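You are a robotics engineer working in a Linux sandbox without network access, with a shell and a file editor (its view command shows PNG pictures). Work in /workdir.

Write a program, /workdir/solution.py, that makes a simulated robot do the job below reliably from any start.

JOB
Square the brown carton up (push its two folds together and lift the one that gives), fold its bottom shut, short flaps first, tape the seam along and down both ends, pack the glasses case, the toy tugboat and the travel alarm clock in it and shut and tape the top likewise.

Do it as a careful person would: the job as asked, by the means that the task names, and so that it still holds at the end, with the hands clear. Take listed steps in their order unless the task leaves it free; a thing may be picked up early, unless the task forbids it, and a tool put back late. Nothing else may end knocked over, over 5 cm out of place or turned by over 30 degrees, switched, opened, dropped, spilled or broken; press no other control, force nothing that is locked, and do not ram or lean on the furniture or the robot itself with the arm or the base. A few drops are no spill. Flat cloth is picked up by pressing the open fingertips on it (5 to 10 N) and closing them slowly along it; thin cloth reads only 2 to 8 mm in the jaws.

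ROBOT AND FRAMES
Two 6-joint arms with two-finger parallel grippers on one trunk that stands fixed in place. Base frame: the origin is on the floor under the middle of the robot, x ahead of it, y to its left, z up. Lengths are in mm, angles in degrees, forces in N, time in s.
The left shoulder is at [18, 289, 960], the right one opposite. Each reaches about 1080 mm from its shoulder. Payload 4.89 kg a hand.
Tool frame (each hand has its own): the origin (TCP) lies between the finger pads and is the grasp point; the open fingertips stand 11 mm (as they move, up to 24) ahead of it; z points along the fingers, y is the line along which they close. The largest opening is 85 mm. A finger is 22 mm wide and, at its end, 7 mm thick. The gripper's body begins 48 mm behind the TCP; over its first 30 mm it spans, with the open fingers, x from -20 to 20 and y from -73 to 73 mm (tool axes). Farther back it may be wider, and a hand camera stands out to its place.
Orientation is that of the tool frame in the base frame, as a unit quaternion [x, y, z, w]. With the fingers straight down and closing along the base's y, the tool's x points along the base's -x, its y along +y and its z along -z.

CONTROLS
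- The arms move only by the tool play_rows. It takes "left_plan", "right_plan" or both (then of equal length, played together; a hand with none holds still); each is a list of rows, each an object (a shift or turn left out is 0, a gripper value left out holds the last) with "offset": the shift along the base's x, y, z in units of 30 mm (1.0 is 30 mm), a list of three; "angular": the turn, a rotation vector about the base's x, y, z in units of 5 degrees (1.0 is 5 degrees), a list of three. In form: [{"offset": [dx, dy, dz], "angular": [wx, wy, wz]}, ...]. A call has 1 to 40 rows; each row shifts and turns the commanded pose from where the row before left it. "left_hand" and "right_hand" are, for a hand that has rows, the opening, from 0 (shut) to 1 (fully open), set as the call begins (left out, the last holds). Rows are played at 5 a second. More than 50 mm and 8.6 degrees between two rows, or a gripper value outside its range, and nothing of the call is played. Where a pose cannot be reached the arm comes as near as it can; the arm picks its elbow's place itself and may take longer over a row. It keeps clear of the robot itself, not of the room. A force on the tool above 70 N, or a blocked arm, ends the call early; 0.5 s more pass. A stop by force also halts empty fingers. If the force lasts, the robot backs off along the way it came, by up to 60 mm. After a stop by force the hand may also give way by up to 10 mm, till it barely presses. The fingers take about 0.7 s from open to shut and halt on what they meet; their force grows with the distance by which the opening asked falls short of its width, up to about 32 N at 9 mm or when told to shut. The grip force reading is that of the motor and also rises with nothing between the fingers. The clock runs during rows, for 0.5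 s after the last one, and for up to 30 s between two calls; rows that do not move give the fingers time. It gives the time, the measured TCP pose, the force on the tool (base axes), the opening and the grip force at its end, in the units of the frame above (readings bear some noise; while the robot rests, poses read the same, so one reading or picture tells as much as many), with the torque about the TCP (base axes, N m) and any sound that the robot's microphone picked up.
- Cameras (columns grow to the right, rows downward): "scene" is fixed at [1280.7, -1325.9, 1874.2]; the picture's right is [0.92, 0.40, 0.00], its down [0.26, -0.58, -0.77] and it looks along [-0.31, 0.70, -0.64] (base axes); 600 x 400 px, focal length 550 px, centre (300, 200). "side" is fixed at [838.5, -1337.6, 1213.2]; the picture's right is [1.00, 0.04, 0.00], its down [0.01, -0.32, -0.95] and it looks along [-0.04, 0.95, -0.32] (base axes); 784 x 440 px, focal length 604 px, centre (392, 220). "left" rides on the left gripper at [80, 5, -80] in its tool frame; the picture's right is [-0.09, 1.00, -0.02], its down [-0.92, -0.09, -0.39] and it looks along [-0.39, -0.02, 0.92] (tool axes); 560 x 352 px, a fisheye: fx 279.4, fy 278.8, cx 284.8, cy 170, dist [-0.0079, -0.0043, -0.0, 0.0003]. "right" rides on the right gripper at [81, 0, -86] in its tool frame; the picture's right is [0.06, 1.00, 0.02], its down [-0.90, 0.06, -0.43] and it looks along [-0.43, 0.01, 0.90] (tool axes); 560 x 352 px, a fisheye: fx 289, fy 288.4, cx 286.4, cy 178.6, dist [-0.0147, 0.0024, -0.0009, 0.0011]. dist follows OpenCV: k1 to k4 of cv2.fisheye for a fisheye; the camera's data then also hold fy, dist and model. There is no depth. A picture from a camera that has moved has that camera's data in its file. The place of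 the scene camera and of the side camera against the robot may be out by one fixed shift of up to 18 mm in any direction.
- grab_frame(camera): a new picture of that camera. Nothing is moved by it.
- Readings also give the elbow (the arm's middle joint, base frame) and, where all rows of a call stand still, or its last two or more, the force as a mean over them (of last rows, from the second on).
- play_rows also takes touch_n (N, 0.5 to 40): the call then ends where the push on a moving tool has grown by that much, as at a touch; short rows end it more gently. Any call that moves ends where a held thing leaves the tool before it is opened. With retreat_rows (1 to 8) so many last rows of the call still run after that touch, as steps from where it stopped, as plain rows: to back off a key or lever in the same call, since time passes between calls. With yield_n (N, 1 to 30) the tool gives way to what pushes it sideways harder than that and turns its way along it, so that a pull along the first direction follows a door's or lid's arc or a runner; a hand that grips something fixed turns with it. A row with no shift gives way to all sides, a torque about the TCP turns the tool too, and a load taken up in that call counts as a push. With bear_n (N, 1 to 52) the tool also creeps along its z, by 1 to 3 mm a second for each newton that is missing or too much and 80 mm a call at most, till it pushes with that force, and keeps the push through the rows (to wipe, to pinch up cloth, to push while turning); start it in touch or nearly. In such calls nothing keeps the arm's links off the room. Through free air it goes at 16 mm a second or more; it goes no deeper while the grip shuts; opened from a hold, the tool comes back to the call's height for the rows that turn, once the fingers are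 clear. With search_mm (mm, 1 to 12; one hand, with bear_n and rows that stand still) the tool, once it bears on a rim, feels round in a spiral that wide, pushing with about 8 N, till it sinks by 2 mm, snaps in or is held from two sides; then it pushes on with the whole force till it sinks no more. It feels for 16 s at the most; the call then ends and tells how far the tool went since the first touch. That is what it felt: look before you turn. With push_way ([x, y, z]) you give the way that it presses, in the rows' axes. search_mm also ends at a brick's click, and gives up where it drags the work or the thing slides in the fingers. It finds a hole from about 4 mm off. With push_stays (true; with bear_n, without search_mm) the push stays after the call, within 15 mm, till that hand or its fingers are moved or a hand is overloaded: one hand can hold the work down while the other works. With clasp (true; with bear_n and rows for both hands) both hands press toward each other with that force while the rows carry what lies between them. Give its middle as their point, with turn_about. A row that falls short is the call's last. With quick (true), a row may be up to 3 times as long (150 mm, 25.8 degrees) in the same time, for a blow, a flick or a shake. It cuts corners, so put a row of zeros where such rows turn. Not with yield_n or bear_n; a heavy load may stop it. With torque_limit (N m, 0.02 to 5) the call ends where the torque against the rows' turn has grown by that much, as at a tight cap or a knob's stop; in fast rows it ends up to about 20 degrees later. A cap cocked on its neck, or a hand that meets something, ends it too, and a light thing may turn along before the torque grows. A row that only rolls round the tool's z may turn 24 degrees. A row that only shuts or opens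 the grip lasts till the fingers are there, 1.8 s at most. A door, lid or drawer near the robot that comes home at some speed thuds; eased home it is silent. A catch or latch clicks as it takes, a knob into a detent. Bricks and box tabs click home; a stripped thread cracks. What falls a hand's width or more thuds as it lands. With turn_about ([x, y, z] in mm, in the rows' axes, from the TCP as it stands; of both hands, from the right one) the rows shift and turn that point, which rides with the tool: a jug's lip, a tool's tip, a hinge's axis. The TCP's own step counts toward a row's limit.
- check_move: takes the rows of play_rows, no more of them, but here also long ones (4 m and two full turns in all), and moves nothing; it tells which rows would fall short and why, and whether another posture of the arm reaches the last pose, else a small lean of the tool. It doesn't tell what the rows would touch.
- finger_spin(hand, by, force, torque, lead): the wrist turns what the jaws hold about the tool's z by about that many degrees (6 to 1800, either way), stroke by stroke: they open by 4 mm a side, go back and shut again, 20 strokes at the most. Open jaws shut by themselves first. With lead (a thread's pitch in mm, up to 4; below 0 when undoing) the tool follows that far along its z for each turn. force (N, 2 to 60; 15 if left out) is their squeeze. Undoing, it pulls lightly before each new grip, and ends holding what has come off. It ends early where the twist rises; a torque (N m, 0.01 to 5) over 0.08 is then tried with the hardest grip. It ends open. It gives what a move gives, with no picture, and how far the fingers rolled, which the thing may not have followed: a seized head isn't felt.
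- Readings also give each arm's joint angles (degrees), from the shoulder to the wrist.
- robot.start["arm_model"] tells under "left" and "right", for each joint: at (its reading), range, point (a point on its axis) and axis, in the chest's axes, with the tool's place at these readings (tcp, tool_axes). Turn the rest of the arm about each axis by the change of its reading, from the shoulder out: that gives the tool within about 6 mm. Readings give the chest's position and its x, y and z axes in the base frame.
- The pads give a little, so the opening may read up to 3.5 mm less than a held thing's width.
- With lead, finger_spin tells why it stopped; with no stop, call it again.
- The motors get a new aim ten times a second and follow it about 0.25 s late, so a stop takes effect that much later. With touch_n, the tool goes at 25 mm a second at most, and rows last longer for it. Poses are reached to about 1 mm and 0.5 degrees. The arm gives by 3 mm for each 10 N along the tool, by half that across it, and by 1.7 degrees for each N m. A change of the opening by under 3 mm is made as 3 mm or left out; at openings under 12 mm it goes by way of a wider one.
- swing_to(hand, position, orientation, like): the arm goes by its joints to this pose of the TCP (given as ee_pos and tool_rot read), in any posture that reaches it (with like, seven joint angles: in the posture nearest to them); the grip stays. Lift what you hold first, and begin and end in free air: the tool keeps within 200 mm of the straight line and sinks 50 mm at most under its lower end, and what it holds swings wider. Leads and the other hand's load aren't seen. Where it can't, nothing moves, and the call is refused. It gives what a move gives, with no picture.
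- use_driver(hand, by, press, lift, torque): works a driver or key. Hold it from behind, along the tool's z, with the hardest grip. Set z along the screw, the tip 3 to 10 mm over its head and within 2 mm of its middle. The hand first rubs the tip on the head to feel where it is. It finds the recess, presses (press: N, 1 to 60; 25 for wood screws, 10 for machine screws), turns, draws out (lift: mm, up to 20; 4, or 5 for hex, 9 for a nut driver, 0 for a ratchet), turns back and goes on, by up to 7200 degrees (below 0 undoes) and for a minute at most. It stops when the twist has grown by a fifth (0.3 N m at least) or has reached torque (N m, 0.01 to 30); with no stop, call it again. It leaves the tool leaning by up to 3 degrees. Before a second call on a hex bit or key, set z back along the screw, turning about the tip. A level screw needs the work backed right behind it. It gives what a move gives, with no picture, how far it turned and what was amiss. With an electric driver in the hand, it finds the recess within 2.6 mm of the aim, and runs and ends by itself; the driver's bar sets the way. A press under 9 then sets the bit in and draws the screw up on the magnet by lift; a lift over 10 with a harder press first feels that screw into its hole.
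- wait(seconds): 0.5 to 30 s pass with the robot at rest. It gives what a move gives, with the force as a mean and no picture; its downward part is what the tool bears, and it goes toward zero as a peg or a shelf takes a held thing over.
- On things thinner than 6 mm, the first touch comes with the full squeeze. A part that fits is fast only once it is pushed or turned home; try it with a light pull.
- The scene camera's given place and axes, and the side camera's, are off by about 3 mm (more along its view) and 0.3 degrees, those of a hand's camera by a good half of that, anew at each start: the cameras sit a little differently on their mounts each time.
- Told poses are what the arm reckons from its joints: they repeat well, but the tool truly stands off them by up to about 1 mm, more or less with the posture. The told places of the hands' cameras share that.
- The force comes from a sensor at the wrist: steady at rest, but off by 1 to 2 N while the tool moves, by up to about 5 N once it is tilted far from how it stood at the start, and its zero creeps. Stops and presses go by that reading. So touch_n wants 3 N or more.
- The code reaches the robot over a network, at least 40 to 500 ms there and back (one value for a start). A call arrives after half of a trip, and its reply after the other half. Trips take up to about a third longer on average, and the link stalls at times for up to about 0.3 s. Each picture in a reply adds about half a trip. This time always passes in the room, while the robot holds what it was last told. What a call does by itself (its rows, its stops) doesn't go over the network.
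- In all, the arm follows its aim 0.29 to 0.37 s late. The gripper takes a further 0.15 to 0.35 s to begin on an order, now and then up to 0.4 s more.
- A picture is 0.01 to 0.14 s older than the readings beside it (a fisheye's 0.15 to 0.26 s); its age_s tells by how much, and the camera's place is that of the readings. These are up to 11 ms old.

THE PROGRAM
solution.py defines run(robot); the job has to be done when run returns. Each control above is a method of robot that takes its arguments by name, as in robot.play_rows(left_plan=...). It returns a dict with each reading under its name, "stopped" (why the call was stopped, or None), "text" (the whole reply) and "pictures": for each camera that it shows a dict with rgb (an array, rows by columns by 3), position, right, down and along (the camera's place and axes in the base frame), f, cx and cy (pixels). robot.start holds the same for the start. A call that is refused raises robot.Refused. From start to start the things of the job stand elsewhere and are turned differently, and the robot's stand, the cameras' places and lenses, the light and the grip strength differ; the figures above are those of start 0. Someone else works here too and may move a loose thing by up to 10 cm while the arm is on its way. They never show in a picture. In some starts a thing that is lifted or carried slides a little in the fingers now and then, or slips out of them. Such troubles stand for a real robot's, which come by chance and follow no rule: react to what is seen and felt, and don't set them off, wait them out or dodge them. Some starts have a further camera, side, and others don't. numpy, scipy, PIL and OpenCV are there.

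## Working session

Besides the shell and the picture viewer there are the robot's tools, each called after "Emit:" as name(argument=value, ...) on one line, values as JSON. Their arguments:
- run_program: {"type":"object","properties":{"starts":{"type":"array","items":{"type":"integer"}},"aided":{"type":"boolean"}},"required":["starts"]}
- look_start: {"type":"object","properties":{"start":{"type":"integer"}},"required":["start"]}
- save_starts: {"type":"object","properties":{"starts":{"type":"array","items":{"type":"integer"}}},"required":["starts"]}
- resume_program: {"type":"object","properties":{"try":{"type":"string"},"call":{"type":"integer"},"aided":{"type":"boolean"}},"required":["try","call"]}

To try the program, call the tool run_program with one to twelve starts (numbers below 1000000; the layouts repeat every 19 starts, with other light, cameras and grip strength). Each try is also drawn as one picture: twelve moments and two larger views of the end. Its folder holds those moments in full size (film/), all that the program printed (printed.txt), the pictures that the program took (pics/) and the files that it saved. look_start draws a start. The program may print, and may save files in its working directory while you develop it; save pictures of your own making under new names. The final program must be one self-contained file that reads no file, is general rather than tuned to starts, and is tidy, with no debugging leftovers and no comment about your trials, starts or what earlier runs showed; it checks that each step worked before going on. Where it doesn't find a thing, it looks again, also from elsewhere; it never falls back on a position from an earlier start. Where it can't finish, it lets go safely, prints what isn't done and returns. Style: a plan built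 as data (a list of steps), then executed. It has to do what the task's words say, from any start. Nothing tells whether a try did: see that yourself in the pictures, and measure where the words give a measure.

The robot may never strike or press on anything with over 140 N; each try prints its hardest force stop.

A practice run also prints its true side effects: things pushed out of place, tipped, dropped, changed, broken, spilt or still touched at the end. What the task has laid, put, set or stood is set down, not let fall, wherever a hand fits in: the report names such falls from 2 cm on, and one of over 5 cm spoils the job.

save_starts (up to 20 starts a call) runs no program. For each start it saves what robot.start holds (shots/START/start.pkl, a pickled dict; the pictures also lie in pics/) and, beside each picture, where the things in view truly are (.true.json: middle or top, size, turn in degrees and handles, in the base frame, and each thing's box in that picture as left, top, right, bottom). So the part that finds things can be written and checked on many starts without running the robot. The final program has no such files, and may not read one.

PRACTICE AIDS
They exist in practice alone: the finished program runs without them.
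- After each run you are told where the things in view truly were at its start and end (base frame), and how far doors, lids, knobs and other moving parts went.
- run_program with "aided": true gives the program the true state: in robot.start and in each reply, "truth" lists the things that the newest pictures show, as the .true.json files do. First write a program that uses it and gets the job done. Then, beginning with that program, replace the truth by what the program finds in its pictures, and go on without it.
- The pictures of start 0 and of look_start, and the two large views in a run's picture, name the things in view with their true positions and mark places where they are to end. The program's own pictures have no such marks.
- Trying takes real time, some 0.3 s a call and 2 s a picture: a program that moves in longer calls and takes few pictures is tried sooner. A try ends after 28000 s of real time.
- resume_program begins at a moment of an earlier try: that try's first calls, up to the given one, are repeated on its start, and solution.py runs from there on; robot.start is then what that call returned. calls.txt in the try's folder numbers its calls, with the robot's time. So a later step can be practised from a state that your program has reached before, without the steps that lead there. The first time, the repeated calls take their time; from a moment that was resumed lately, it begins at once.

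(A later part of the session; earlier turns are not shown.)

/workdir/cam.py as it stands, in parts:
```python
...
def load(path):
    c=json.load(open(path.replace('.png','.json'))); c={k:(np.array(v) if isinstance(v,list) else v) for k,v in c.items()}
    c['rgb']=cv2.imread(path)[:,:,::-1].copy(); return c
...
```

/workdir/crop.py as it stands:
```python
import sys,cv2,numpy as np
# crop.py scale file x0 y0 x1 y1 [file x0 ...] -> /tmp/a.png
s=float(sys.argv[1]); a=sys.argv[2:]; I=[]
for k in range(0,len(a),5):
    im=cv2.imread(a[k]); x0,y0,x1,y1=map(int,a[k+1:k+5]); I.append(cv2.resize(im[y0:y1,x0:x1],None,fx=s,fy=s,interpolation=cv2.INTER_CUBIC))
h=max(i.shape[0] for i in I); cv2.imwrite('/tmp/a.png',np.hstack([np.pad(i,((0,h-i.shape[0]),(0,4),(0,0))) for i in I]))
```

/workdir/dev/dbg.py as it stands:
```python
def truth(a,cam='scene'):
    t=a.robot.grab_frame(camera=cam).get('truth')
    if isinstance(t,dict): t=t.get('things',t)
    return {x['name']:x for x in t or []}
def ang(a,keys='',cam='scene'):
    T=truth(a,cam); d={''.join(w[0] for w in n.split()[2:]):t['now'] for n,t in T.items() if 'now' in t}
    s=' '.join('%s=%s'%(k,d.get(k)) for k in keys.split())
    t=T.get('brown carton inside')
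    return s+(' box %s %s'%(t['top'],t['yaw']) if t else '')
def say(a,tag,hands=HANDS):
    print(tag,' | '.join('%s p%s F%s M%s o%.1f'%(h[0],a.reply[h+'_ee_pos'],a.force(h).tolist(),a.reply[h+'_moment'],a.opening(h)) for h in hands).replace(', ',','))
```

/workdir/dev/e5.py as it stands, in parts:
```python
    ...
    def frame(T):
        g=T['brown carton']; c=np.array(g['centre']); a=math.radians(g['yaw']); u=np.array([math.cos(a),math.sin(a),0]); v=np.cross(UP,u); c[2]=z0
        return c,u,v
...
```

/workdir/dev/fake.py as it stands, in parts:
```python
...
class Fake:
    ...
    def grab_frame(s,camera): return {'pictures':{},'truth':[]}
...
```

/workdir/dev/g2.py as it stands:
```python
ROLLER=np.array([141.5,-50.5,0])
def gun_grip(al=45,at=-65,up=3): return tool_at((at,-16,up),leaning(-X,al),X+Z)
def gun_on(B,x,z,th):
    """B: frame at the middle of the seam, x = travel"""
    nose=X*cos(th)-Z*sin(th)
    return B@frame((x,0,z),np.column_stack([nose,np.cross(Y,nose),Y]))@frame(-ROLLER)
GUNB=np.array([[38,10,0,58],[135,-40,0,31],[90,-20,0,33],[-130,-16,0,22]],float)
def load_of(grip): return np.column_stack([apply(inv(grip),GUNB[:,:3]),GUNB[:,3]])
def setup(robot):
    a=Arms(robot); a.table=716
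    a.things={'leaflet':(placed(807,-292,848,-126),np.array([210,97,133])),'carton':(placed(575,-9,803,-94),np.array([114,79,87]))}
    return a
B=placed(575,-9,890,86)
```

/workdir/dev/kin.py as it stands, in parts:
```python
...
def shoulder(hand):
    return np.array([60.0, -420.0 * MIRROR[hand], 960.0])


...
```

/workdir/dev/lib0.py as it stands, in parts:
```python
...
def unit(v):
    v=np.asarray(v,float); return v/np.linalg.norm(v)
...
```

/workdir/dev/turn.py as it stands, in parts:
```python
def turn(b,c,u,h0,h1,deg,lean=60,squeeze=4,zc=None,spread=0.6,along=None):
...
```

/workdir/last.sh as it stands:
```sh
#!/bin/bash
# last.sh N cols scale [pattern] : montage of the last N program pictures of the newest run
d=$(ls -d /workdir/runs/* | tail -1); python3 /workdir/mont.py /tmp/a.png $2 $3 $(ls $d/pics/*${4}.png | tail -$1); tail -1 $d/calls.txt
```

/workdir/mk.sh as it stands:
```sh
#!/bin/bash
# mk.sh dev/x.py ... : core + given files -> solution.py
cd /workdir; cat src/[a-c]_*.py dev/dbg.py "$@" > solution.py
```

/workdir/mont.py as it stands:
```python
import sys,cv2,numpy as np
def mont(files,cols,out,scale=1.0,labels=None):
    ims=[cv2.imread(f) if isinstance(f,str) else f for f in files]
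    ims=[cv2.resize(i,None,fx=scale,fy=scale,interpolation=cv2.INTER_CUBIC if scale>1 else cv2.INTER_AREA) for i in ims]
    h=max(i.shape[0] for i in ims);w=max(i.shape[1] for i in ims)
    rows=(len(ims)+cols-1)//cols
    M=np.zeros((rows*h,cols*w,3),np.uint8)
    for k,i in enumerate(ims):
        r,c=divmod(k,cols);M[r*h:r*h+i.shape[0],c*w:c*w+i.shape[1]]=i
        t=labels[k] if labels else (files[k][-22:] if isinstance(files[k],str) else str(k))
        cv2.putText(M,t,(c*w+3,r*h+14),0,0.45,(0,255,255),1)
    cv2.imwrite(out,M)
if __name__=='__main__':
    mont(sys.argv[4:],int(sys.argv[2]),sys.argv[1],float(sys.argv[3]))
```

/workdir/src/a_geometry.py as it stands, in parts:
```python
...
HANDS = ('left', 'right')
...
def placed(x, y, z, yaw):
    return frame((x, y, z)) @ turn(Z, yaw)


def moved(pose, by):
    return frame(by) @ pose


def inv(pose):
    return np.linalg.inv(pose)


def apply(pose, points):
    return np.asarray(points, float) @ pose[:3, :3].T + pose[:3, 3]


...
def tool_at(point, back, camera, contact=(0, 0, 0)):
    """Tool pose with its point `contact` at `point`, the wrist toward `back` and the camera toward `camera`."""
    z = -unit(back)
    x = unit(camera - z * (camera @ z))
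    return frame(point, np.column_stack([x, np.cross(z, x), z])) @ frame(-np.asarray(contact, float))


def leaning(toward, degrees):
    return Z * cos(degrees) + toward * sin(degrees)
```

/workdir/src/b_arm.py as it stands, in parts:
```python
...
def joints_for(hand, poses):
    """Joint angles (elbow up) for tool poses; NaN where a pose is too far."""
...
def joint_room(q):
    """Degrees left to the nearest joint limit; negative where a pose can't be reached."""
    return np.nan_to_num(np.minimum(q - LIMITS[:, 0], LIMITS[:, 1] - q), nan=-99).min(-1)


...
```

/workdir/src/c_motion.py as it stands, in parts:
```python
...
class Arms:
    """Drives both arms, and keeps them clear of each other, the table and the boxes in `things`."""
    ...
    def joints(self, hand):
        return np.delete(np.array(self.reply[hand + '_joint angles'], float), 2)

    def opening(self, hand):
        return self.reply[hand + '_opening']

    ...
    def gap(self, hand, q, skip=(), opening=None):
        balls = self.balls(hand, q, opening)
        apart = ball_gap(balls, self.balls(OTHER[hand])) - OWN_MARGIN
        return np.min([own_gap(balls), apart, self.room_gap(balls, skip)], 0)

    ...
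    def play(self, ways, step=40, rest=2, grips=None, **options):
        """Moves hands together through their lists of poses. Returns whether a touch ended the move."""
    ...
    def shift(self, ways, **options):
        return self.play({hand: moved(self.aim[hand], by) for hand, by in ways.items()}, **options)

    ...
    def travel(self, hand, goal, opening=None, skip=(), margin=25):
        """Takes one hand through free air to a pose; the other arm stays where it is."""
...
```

Emit:
resume_program(try="029_start4", call=118, aided=true)

```text
start 4: the program ran to its end; ended at 260 s after 17 calls; force stops 0; side effects: lp carton back bottom is still touched; lp carton front bottom is still touched; lp gun is still touched; picture: runs/033_start4/film.png
truly, at the start (base frame, mm): brown carton middle [577.0, -6.0, 718.0], turned -94.0 degrees; glasses case middle [895.0, 138.0, 732.0], turned -50.0 degrees; brown carton inside top [535.0, -3.0, 794.0], turned -94.0 degrees; toy tugboat middle [861.0, 45.0, 738.0], turned 64.0 degrees; travel alarm clock middle [800.0, 132.0, 743.0], turned -133.0 degrees; leaflet middle [807.0, -292.0, 848.0], turned -126.0 degrees; brown carton back top flap middle [652.0, -161.0, 727.0], turned to 0.0 degrees (shut 90.0, open 0.0); brown carton back wall middle [566.0, -155.0, 727.0], turned to 178.0 degrees (shut 90.0, open 0.0); brown carton back bottom flap middle [480.0, -149.0, 727.0], turned to 0.0 degrees (shut 90.0, open 0.0); brown carton front top flap middle [663.0, -12.0, 718.0], turned to 0.0 degrees (shut 90.0, open 0.0); red tape gun middle [358.0, -361.0, 745.0], turned -52.0 degrees; brown carton left top flap middle [661.0, 23.0, 724.0], turned to 0.0 degrees (shut 90.0, open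 0.0); brown carton left wall middle [579.0, 29.0, 724.0], turned to 2.0 degrees (shut 90.0, open 0.0); brown carton front bottom flap middle [490.0, 0.0, 718.0], turned to 0.0 degrees (shut 90.0, open 0.0)
truly, at the end (base frame, mm): brown carton middle [499.0, -3.0, 840.0], turned -94.0 degrees; glasses case middle [895.0, 138.0, 732.0], turned -50.0 degrees; brown carton inside top [575.0, -8.0, 882.0], turned -94.0 degrees; toy tugboat middle [861.0, 45.0, 738.0], turned 64.0 degrees; travel alarm clock middle [800.0, 132.0, 743.0], turned -133.0 degrees; brown carton left bottom flap middle [580.0, 65.0, 884.0], turned to 90.0 degrees (shut 90.0, open 0.0); brown carton back bottom flap middle [614.0, -11.0, 888.0], turned to 90.3 degrees (shut 90.0, open 0.0); brown carton front bottom flap middle [537.0, -6.0, 888.0], turned to 90.3 degrees (shut 90.0, open 0.0); brown carton left wall middle [583.0, 103.0, 840.0], turned to 89.8 degrees (shut 90.0, open 0.0); red tape gun middle [561.0, -212.0, 1011.0], turned 87.0 degrees; brown carton back wall middle [652.0, -14.0, 840.0], turned to 90.2 degrees (shut 90.0, open 0.0); brown carton right bottom flap middle [570.0, -82.0, 884.0], turned to 90.0 degrees (shut 90.0, open 0.0); brown carton left top flap middle [583.0, 103.0, 757.0], turned to 0.0 degrees (shut 90.0, open 0.0); brown carton front top flap middle [499.0, -3.0, 753.0], turned to 0.8 degrees (shut 90.0, open 0.0); brown carton right wall middle [568.0, -120.0, 840.0], turned to 89.8 degrees (shut 90.0, open 0.0); brown carton right top flap middle [568.0, -120.0, 757.0], turned to -0.0 degrees (shut 90.0, open 0.0)
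truly, parts that move: brown carton back top flap turns from 90 (shut) to 0 (open) degrees: 0 at the start, 0 to 0 on the way, 0 at the end; brown carton back wall turns from 90 (shut) to 0 (open) degrees: 178 at the start, 90.2 to 178 on the way, 90.2 at the end; brown carton back bottom flap turns from 90 (shut) to 0 (open) degrees: 0 at the start, 0 to 90.3 on the way, 90.3 at the end; brown carton front top flap turns from 90 (shut) to 0 (open) degrees: 0 at the start, 0 to 1 on the way, 0.8 at the end; brown carton left top flap turns from 90 (shut) to 0 (open) degrees: 0 at the start, 0 to 0 on the way, 0 at the end; brown carton left wall turns from 90 (shut) to 0 (open) degrees: 2 at the start, 2 to 89.8 on the way, 89.8 at the end; brown carton front bottom flap turns from 90 (shut) to 0 (open) degrees: 0 at the start, 0 to 90.3 on the way, 90.3 at the end; brown carton left bottom flap turns from 90 (shut) to 0 (open) degrees: 90 at the start, 90 to 90 on the way, 90 at the end
top roller [-68.    0.   11.3] blade [-96.5  -0.1   7.5] F [0.4 0.1 2.2] []
55 roller [-67.8  -1.   11. ] blade [-95.8  -1.2   4.7] F [0.4 0.7 3.1] []
48 roller [-68.4  -0.2  11.2] blade [-95.4  -0.3   1.5] F [0.4 1.  3.3] []
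44 roller [-67.8  -0.3  10.8] blade [-94.   -0.5  -0.8] F [0.6 1.5 3.9] []
40 roller [-68.4  -0.3  12.2] blade [-93.8  -0.5  -1.3] F [-1.5  1.9  6.8] ['heard: snap']
36 roller [-69.   -0.6  14.1] blade [-93.2  -0.7  -1.3] F [-4.1  2.2  9.3] []
32 roller [-68.1  -0.8  16.2] blade [-91.1  -0.8  -1. ] F [-4.5  2.6 10.6] []
28 roller [-68.   -0.7  17.4] blade [-89.7  -0.7  -1.4] F [-4.8  2.6 11.5] []
up roller [-62.9  -1.4  30.9] blade [-85.   -1.4  12.6] F [-0.4  2.5  0.4] []
up roller [-62.5  -1.5  70.5] blade [-88.   -1.6  57.2] F [0.2 1.6 0.5] []
```

```bash
cd /workdir && P=$(ls -d runs/* | tail -1)/pics; F=($(ls $P/*.png | tail -3)); python3 crop.py 3.5 ${F[0]} 270 120 420 270 ${F[1]} 270 120 420 270 ${F[2]} 320 150 440 290
```

```text
(no output)
```

View /tmp/a.png

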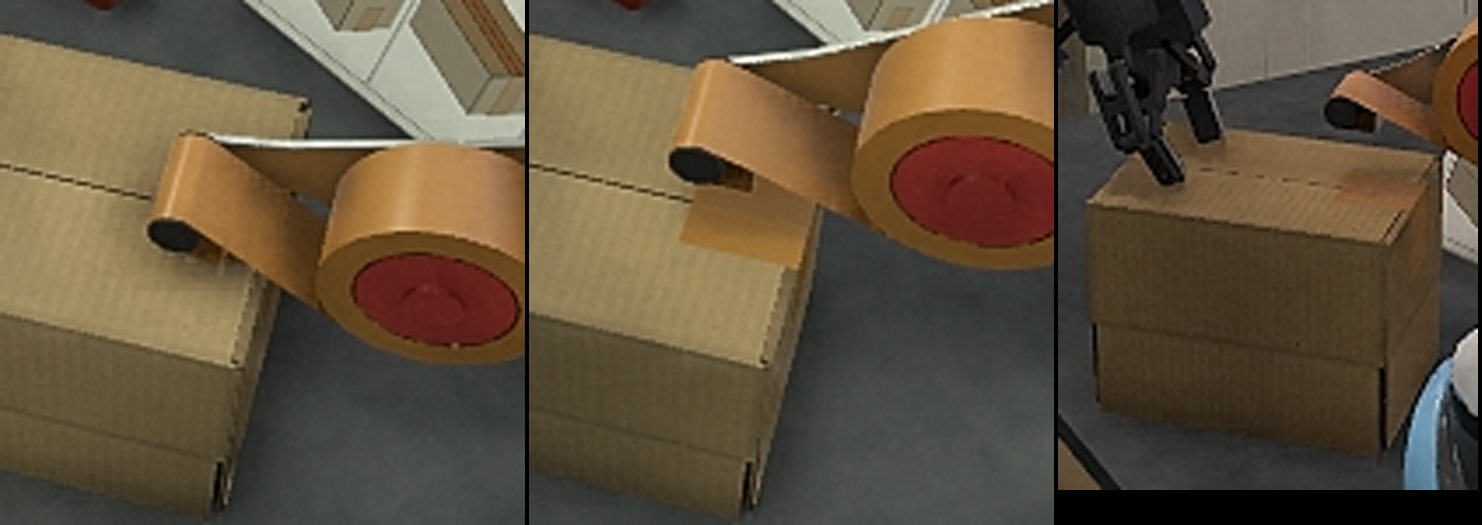

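```bash
cd /workdir
cat > dev/e15.py <<'E'
B=placed(575,-9,890,86)
def run(robot):
    a=setup(robot); R='right'; grip=gun_grip(); a.load[R]=load_of(grip)
    a.shift({'left':Z*60})
    a.travel(R,placed(450,-480,900,-50)@grip)
    for cam in('scene','side'): robot.grab_frame(camera=cam)
    for back,p in ((leaning(-Y,25),(575,-150,930)),(leaning(-Y,35),(575,-190,900))):
        for c in(-X,X):
            try: a.travel('left',tool_at(p,back,c)); robot.grab_frame(camera='left'); break
            except Trouble as e: print(e)
E
./mk.sh dev/g2.py dev/e15.py; tail -1 runs/033_start4/calls.txt
```

```text
135 259.5 s grab_frame
```

```bash
cd /workdir && python3 - <<'E'
import cv2,numpy as np,glob
out=[]
for f in (sorted(glob.glob('runs/033_start4/pics/*side.png'))[-1],sorted(glob.glob('runs/031_start4/pics/*side.png'))[-1]):
    im=cv2.imread(f)[180:280,380:440].astype(np.float32)
    im=cv2.resize(im,None,fx=6,fy=6,interpolation=cv2.INTER_CUBIC)
    r=(im[...,2]-im[...,0])/(im.sum(-1)+1)
    out+= [np.clip(im*2,0,255).astype(np.uint8),cv2.applyColorMap(np.clip((r-0.15)*900,0,255).astype(np.uint8),cv2.COLORMAP_JET)]
cv2.imwrite('/tmp/a.png',np.hstack(out))
E
```

```text
(no output)
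```

View /tmp/a.png

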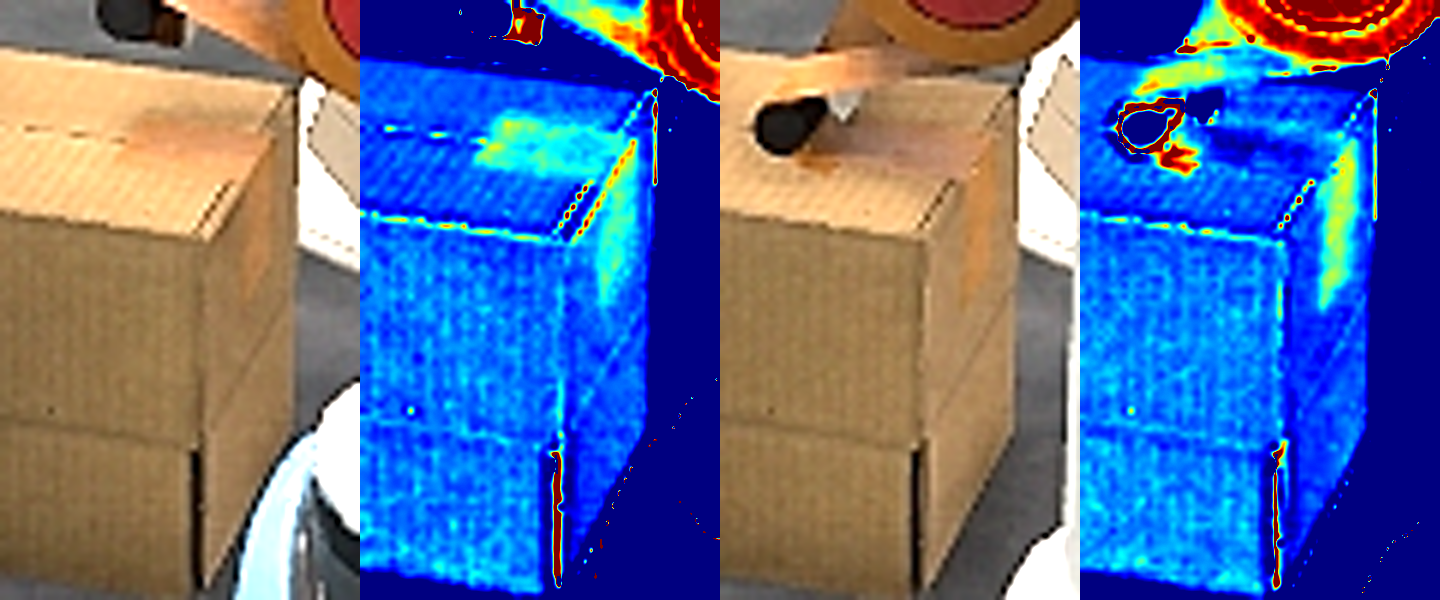

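```bash
cd /workdir; cat cam.py; python3 - <<'E'
import pickle,json,glob,collections
st=pickle.load(open('shots/0/start.pkl','rb')); print({k:(v if k!='rgb' else v.shape) for k,v in st['pictures']['left'].items()})
S=collections.defaultdict(collections.Counter)
for d in sorted(glob.glob('shots/*')):
    seen={}
    for f in glob.glob(d+'/pics/*.true.json'):
        t=json.load(open(f)); t=t.get('things',t) if isinstance(t,dict) else t
        for x in t: seen[x['name']]=x
    for n,x in seen.items():
        if 'carton ' not in n: S[n][(tuple(x.get('size',())),x.get('tilt'))]+=1
for n in S: print(n,dict(S[n]))
import numpy as np
P=np.array([pickle.load(open(f,'rb'))['left_ee_pos']+pickle.load(open(f,'rb'))['right_ee_pos'] for f in glob.glob('shots/*/start.pkl')]); print(P.min(0),P.max(0))
E
```

```text
import numpy as np, cv2, json
def load(path):
    c=json.load(open(path.replace('.png','.json'))); c={k:(np.array(v) if isinstance(v,list) else v) for k,v in c.items()}
    c['rgb']=cv2.imread(path)[:,:,::-1].copy(); return c
def project(c,P):
    d=np.asarray(P,float)-c['position']; x,y,z=d@c['right'],d@c['down'],d@c['along']
    if c.get('model')=='fisheye':
        r=np.hypot(x,y)+1e-9; th=np.arctan2(r,z); k=c['dist']; t=th*(1+k[0]*th**2+k[1]*th**4+k[2]*th**6+k[3]*th**8)
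        return np.stack([c['cx']+c['f']*t*x/r,c['cy']+c['fy']*t*y/r],-1)
    return np.stack([c['cx']+c['f']*x/z,c['cy']+c['f']*y/z],-1)
def ray(c,uv):
    uv=np.asarray(uv,float); a=(uv[...,0]-c['cx'])/c['f']; b=(uv[...,1]-c['cy'])/c.get('fy',c['f'])
    if c.get('model')=='fisheye':
        t=np.hypot(a,b)+1e-9; th=t.copy(); k=c['dist']
        for _ in range(8): th=t/(1+k[0]*th**2+k[1]*th**4+k[2]*th**6+k[3]*th**8)
        a,b,z=np.sin(th)*a/t,np.sin(th)*b/t,np.cos(th)
    else: z=np.ones_like(a)
    d=a[...,None]*c['right']+b[...,None]*c['down']+z[...,None]*c['along']
    return d/np.linalg.norm(d,axis=-1,keepdims=True)
def onz(c,uv,z):
    d=ray(c,uv); return c['position']+d*((z-c['position'][2])/d[...,2])[...,None]
def ortho(c,o,u,v,ur,vr,s=1.0,grid=0):
    U,V=np.meshgrid(np.arange(ur[0],ur[1],1/s),np.arange(vr[1],vr[0],-1/s))
    P=np.asarray(o)+U[...,None]*u+V[...,None]*v
    m=project(c,P).astype(np.float32)-0.5
    im=cv2.remap(np.ascontiguousarray(c['rgb'][:,:,::-1]),m[...,0],m[...,1],cv2.INTER_CUBIC)
    if grid:
        ov=im.copy()
        for a in range(int(np.ceil(ur[0]/grid)*grid),int(ur[1]),grid):
            x=int((a-ur[0])*s); cv2.line(ov,(x,0),(x,9999),(255,255,0),1); cv2.putText(im,str(a),(x+2,im.shape[0]-4),0,0.35,(0,255,255),1);cv2.putText(ov,str(a),(x+2,im.shape[0]-4),0,0.35,(0,255,255),1)
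        for a in range(int(np.ceil(vr[0]/grid)*grid),int(vr[1]),grid):
            y=int((vr[1]-a)*s); cv2.line(ov,(0,y),(9999,y),(255,255,0),1); cv2.putText(im,str(a),(2,y-2),0,0.35,(0,255,255),1);cv2.putText(ov,str(a),(2,y-2),0,0.35,(0,255,255),1)
        im=cv2.addWeighted(im,0.75,ov,0.25,0)
    return im
{'position': array([ 467.1,  127.1, 1049.6]), 'right': array([0.0833, 0.9964, 0.0198]), 'down': array([ 0.9153, -0.0843,  0.3938]), 'along': array([ 0.394 , -0.0147, -0.919 ]), 'f': 279.4, 'cx': 284.8, 'cy': 170.0, 'fy': 278.8, 'dist': array([-0.0079, -0.0043, -0.    ,  0.0003]), 'model': 'fisheye', 'age_s': 0.205, 'rgb': (352, 560, 3)}
brown carton {((220.0, 96.0, 4.0), 0): 34}
glasses case {((140.0, 52.0, 32.0), 0): 35}
toy tugboat {((92.0, 42.0, 44.0), 0): 35}
travel alarm clock {((56.0, 30.0, 54.0), 0): 35}
leaflet {((420.0, 193.0, 265.0), 0): 10}
red tape gun {((307.0, 125.0, 58.0), 0): 1}
[ 495.5  -31.5  956.2  438.3 -552.6  952.9] [ 709.6  392.  1066.4  720.4  -84.3 1066.4]
```

```bash
cd /workdir && cat > dev/e16.py <<'E'
import pickle
def mount(a,hand):
    p=a.robot.start['pictures'][hand]
    s=a.robot.start; T=frame(s[hand+'_ee_pos'],Rotation.from_quat(s[hand+'_tool_rot']).as_matrix())
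    return inv(T)@frame(p['position'],Rotation.from_matrix(np.column_stack([p['right'],p['down'],p['along']])).as_matrix())
def look_pose(a,hand,target,rng,tilts=(10,25,40,55)):
    M=mount(a,hand)@turn(X,8); best=None
    home=unit((shoulder(hand)-target)*[1,1,0])
    for tilt in tilts:
        for az in(-40,0,40):
            d=apply(turn(Z,az),home); back=leaning(d,tilt)
            for roll in range(0,360,45):
                C=tool_at(target+back*rng,back,d)@turn(Z,roll); T=C@inv(M); q=joints_for(hand,T)
                if joint_room(q)<8 or a.gap(hand,q)<30: continue
                c=tilt+0.15*np.abs(q-a.joints(hand)).max()
                if best is None or c<best[0]: best=(c,T)
    return best and best[1]
def run(robot):
    a=Arms(robot); a.table=730; D=[]
    def shot(tag,cam):
        r=robot.grab_frame(camera=cam); D.append((tag,cam,r['pictures'][cam],r.get('truth'),a.aim.get(cam),a.opening(cam) if cam in HANDS else 0)); pickle.dump(D,open('views.pkl','wb'))
        t=r.get('truth'); t=t.get('things',t) if isinstance(t,dict) else t
        T.update({x['name']:x for x in t or []}); return r['pictures'][cam]
    T={}
    H={'left':(520,300,1250),'right':(520,-400,1250)}
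    a.play({h:[moved(a.aim[h],Z*80),tool_at(H[h],leaning(X,15),-X)] for h in HANDS},rest=4)
    for h in HANDS: shot('down',h)
    a.play({h:tool_at(np.array(H[h])+[150,0,0],leaning(-X,15),-X) for h in HANDS},rest=4)
    P=[shot('ahead',h) for h in HANDS]; shot('scene','scene')
    a.table=table=T['glasses case']['centre'][2]-16
    a.things['room']=(placed(1000,0,table,0),np.array([800,1000,100]))
    best=(0,None)
    U,V=np.meshgrid(np.arange(200,1500,4.),np.arange(-900,700,4.)); G=np.stack([U,V,0*U+table+55],-1)
    for p in P:
        d=G-p['position']; x,y,z=d@p['right'],d@p['down'],d@p['along']; r=np.hypot(x,y); t=np.arctan2(r,z)
        o=cv2.remap(p['rgb'],(p['cx']+p['f']*t*x/r).astype('f4'),(p['cy']+p['f']*t*y/r).astype('f4'),1)
        h,s,v=cv2.split(cv2.cvtColor(o,cv2.COLOR_RGB2HSV)); red=(((h<3)|(h>165))&(s>110)&(v>50)).astype('u1')
        dt=cv2.distanceTransform(red,cv2.DIST_L2,5); n,L=cv2.connectedComponents(red)
        for k in range(1,n):
            m=(dt*(L==k)); 
            if best[0]<m.max()<12: best=(m.max(),G.reshape(-1,3)[m.argmax()])
    print('gun',best)
    L=T.get('leaflet')
    if L: a.things['leaflet']=(placed(*L['centre'],L['yaw']),np.array([220,105,140]))
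    c=T['brown carton']; goals=[('carton',apply(placed(*c['centre'],c['yaw']),(75,0,0)),480),('items',np.mean([T[n]['centre'] for n in('glasses case','toy tugboat','travel alarm clock')],0),400)]
    if best[1] is not None: goals.append(('gun',best[1],430))
    for tag,p,rng in goals:
        for h in sorted(HANDS,key=lambda h:np.linalg.norm(shoulder(h)-p)):
            g=look_pose(a,h,p,rng)
            if g is None: continue
            back=a.aim[h]; a.travel(h,g); shot(tag,h); a.travel(h,back); break
        else: print('no view',tag)
E
./mk.sh dev/e16.py
```

```text
(no output)
```

Emit:
run_program(starts=[7], aided=true)

```text
start 7: the program ran to its end; ended at 30 s after 17 calls; force stops 0; side effects: none; picture: runs/034_start7/film.png
truly, at the start (base frame, mm): brown carton middle [849.0, -256.0, 719.0], turned -50.0 degrees; glasses case middle [608.0, 9.0, 733.0], turned -156.0 degrees; brown carton inside top [817.0, -283.0, 795.0], turned -50.0 degrees; toy tugboat middle [803.0, -33.0, 739.0], turned -137.0 degrees; travel alarm clock middle [674.0, -100.0, 744.0], turned 56.0 degrees; brown carton left bottom flap middle [763.0, -282.0, 725.0], turned to 0.0 degrees (shut 90.0, open 0.0); brown carton front bottom flap middle [783.0, -311.0, 719.0], turned to 0.0 degrees (shut 90.0, open 0.0); brown carton back bottom flap middle [878.0, -426.0, 728.0], turned to 0.0 degrees (shut 90.0, open 0.0); brown carton left wall middle [826.0, -229.0, 725.0], turned to 2.0 degrees (shut 90.0, open 0.0); brown carton right bottom flap middle [904.0, -451.0, 721.0], turned to -0.0 degrees (shut 90.0, open 0.0); brown carton back wall middle [945.0, -371.0, 728.0], turned to 178.0 degrees (shut 90.0, open 0.0); brown carton right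 wall middle [967.0, -398.0, 721.0], turned to 2.0 degrees (shut 90.0, open 0.0); brown carton left top flap middle [890.0, -176.0, 725.0], turned to 0.0 degrees (shut 90.0, open 0.0); brown carton front top flap middle [915.0, -201.0, 719.0], turned to 0.0 degrees (shut 90.0, open 0.0); brown carton back top flap middle [1011.0, -316.0, 728.0], turned to 0.0 degrees (shut 90.0, open 0.0); brown carton right top flap middle [1031.0, -345.0, 721.0], turned to -0.0 degrees (shut 90.0, open 0.0)
truly, at the end (base frame, mm): brown carton middle [849.0, -256.0, 719.0], turned -50.0 degrees; glasses case middle [608.0, 9.0, 733.0], turned -156.0 degrees; brown carton inside top [817.0, -283.0, 795.0], turned -50.0 degrees; toy tugboat middle [803.0, -33.0, 739.0], turned -137.0 degrees; travel alarm clock middle [674.0, -100.0, 744.0], turned 56.0 degrees
truly, parts that move: brown carton left bottom flap turns from 90 (shut) to 0 (open) degrees: 0 at the start, 0 to 0 on the way, 0 at the end; brown carton front bottom flap turns from 90 (shut) to 0 (open) degrees: 0 at the start, 0 to 0 on the way, 0 at the end; brown carton back bottom flap turns from 90 (shut) to 0 (open) degrees: 0 at the start, 0 to 0 on the way, 0 at the end; brown carton left wall turns from 90 (shut) to 0 (open) degrees: 2 at the start, 2 to 2 on the way, 2 at the end; brown carton right bottom flap turns from 90 (shut) to 0 (open) degrees: -0 at the start, -0 to -0 on the way, -0 at the end; brown carton back wall turns from 90 (shut) to 0 (open) degrees: 178 at the start, 178 to 178 on the way, 178 at the end; brown carton right wall turns from 90 (shut) to 0 (open) degrees: 2 at the start, 2 to 2 on the way, 2 at the end; brown carton left top flap turns from 90 (shut) to 0 (open) degrees: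 0 at the start, 0 to 0 on the way, 0 at the end
gun (np.float32(3.5969), array([796.,  16., 772.]))
```

```bash
cd /workdir && ls runs/034_start7 runs/034_start7/pics; ./last.sh 8 3 0.9
```

```text
runs/034_start7:
calls.txt
film
film.png
pics
printed.txt
solution.py
views.pkl

runs/034_start7/pics:
000_left.json
000_left.png
000_right.json
000_right.png
000_scene.json
000_scene.png
000_side.json
000_side.png
003_left.json
003_left.png
004_right.json
004_right.png
007_left.json
007_left.png
008_right.json
008_right.png
009_scene.json
009_scene.png
011_right.json
011_right.png
015_right.json
015_right.png
019_left.json
019_left.png
17 30.2 s play_rows
```

View /tmp/a.png

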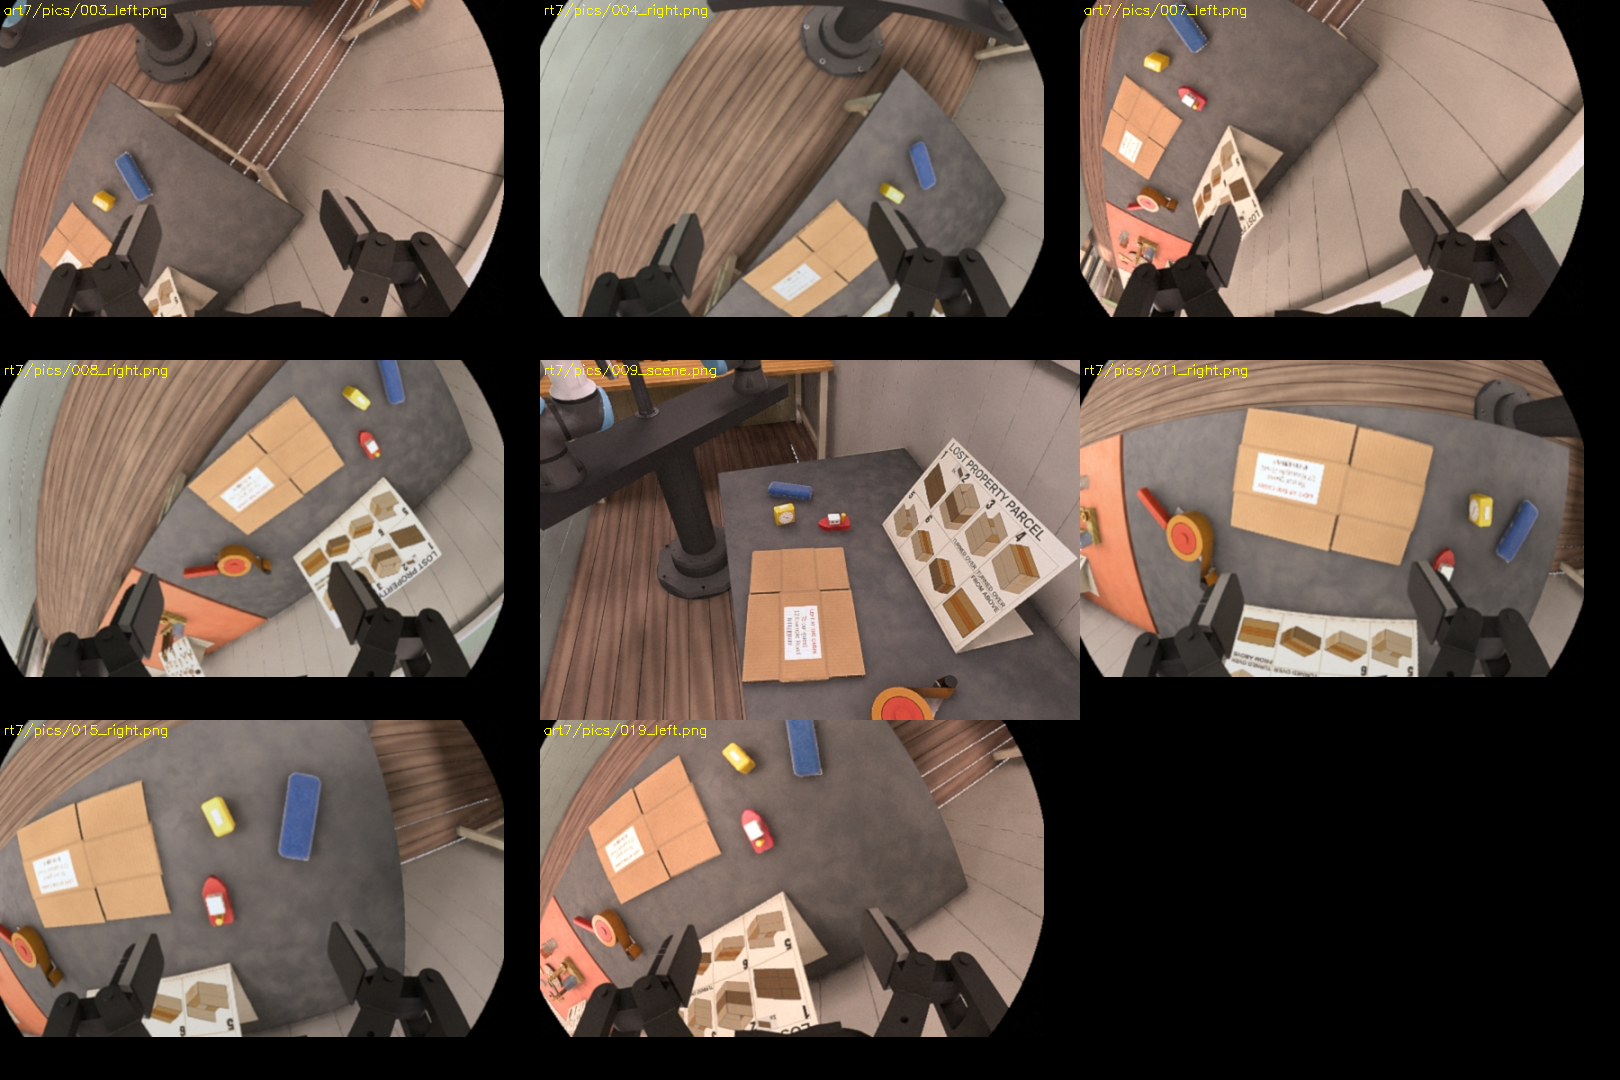

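```bash
cd /workdir && mkdir -p data && cp runs/034_start7/views.pkl data/7.pkl && python3 - <<'E'
import json,glob
hub={0:(1140,-430),1:(1220,-430),2:(1100,-515),3:(1120,-680),4:(390,-385),5:(1140,-510),6:(1065,-505),7:(1200,-425),8:(1185,-600),9:(1150,-345),10:(1225,-455),11:(1180,330),12:(1085,-680),13:(360,-570),14:(1190,-585),15:(1300,300),16:(1245,-460),17:(1180,-505),18:(1200,-300)}
K=[]
for n in range(19):
    seen={}
    for f in glob.glob('shots/%d/pics/*.true.json'%n):
        t=json.load(open(f)); t=t.get('things',t) if isinstance(t,dict) else t
        for x in t: seen[x['name']]=x
    K.append(([c for m in('glasses case','toy tugboat','travel alarm clock') for c in seen[m]['centre'][:2]],hub[n]))
s=open('dev/e16.py').read()
i=s.index("    best=(0,None)"); j=s.index("    L=T.get('leaflet')")
s=s[:i]+"    K=%r\n    me=np.array([c for m in('glasses case','toy tugboat','travel alarm clock') for c in T[m]['centre'][:2]]); best=(1,np.array(list(min(K,key=lambda k:np.abs(me-k[0]).sum())[1])+[table+40.]))\n"%K+s[j:]
s=s.replace("(520,300,1250)","(520,200,1250)").replace("leaning(X,15)","leaning(X,10)")
open('dev/e16.py','w').write(s)
E
./mk.sh dev/e16.py
```

```text
(no output)
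```

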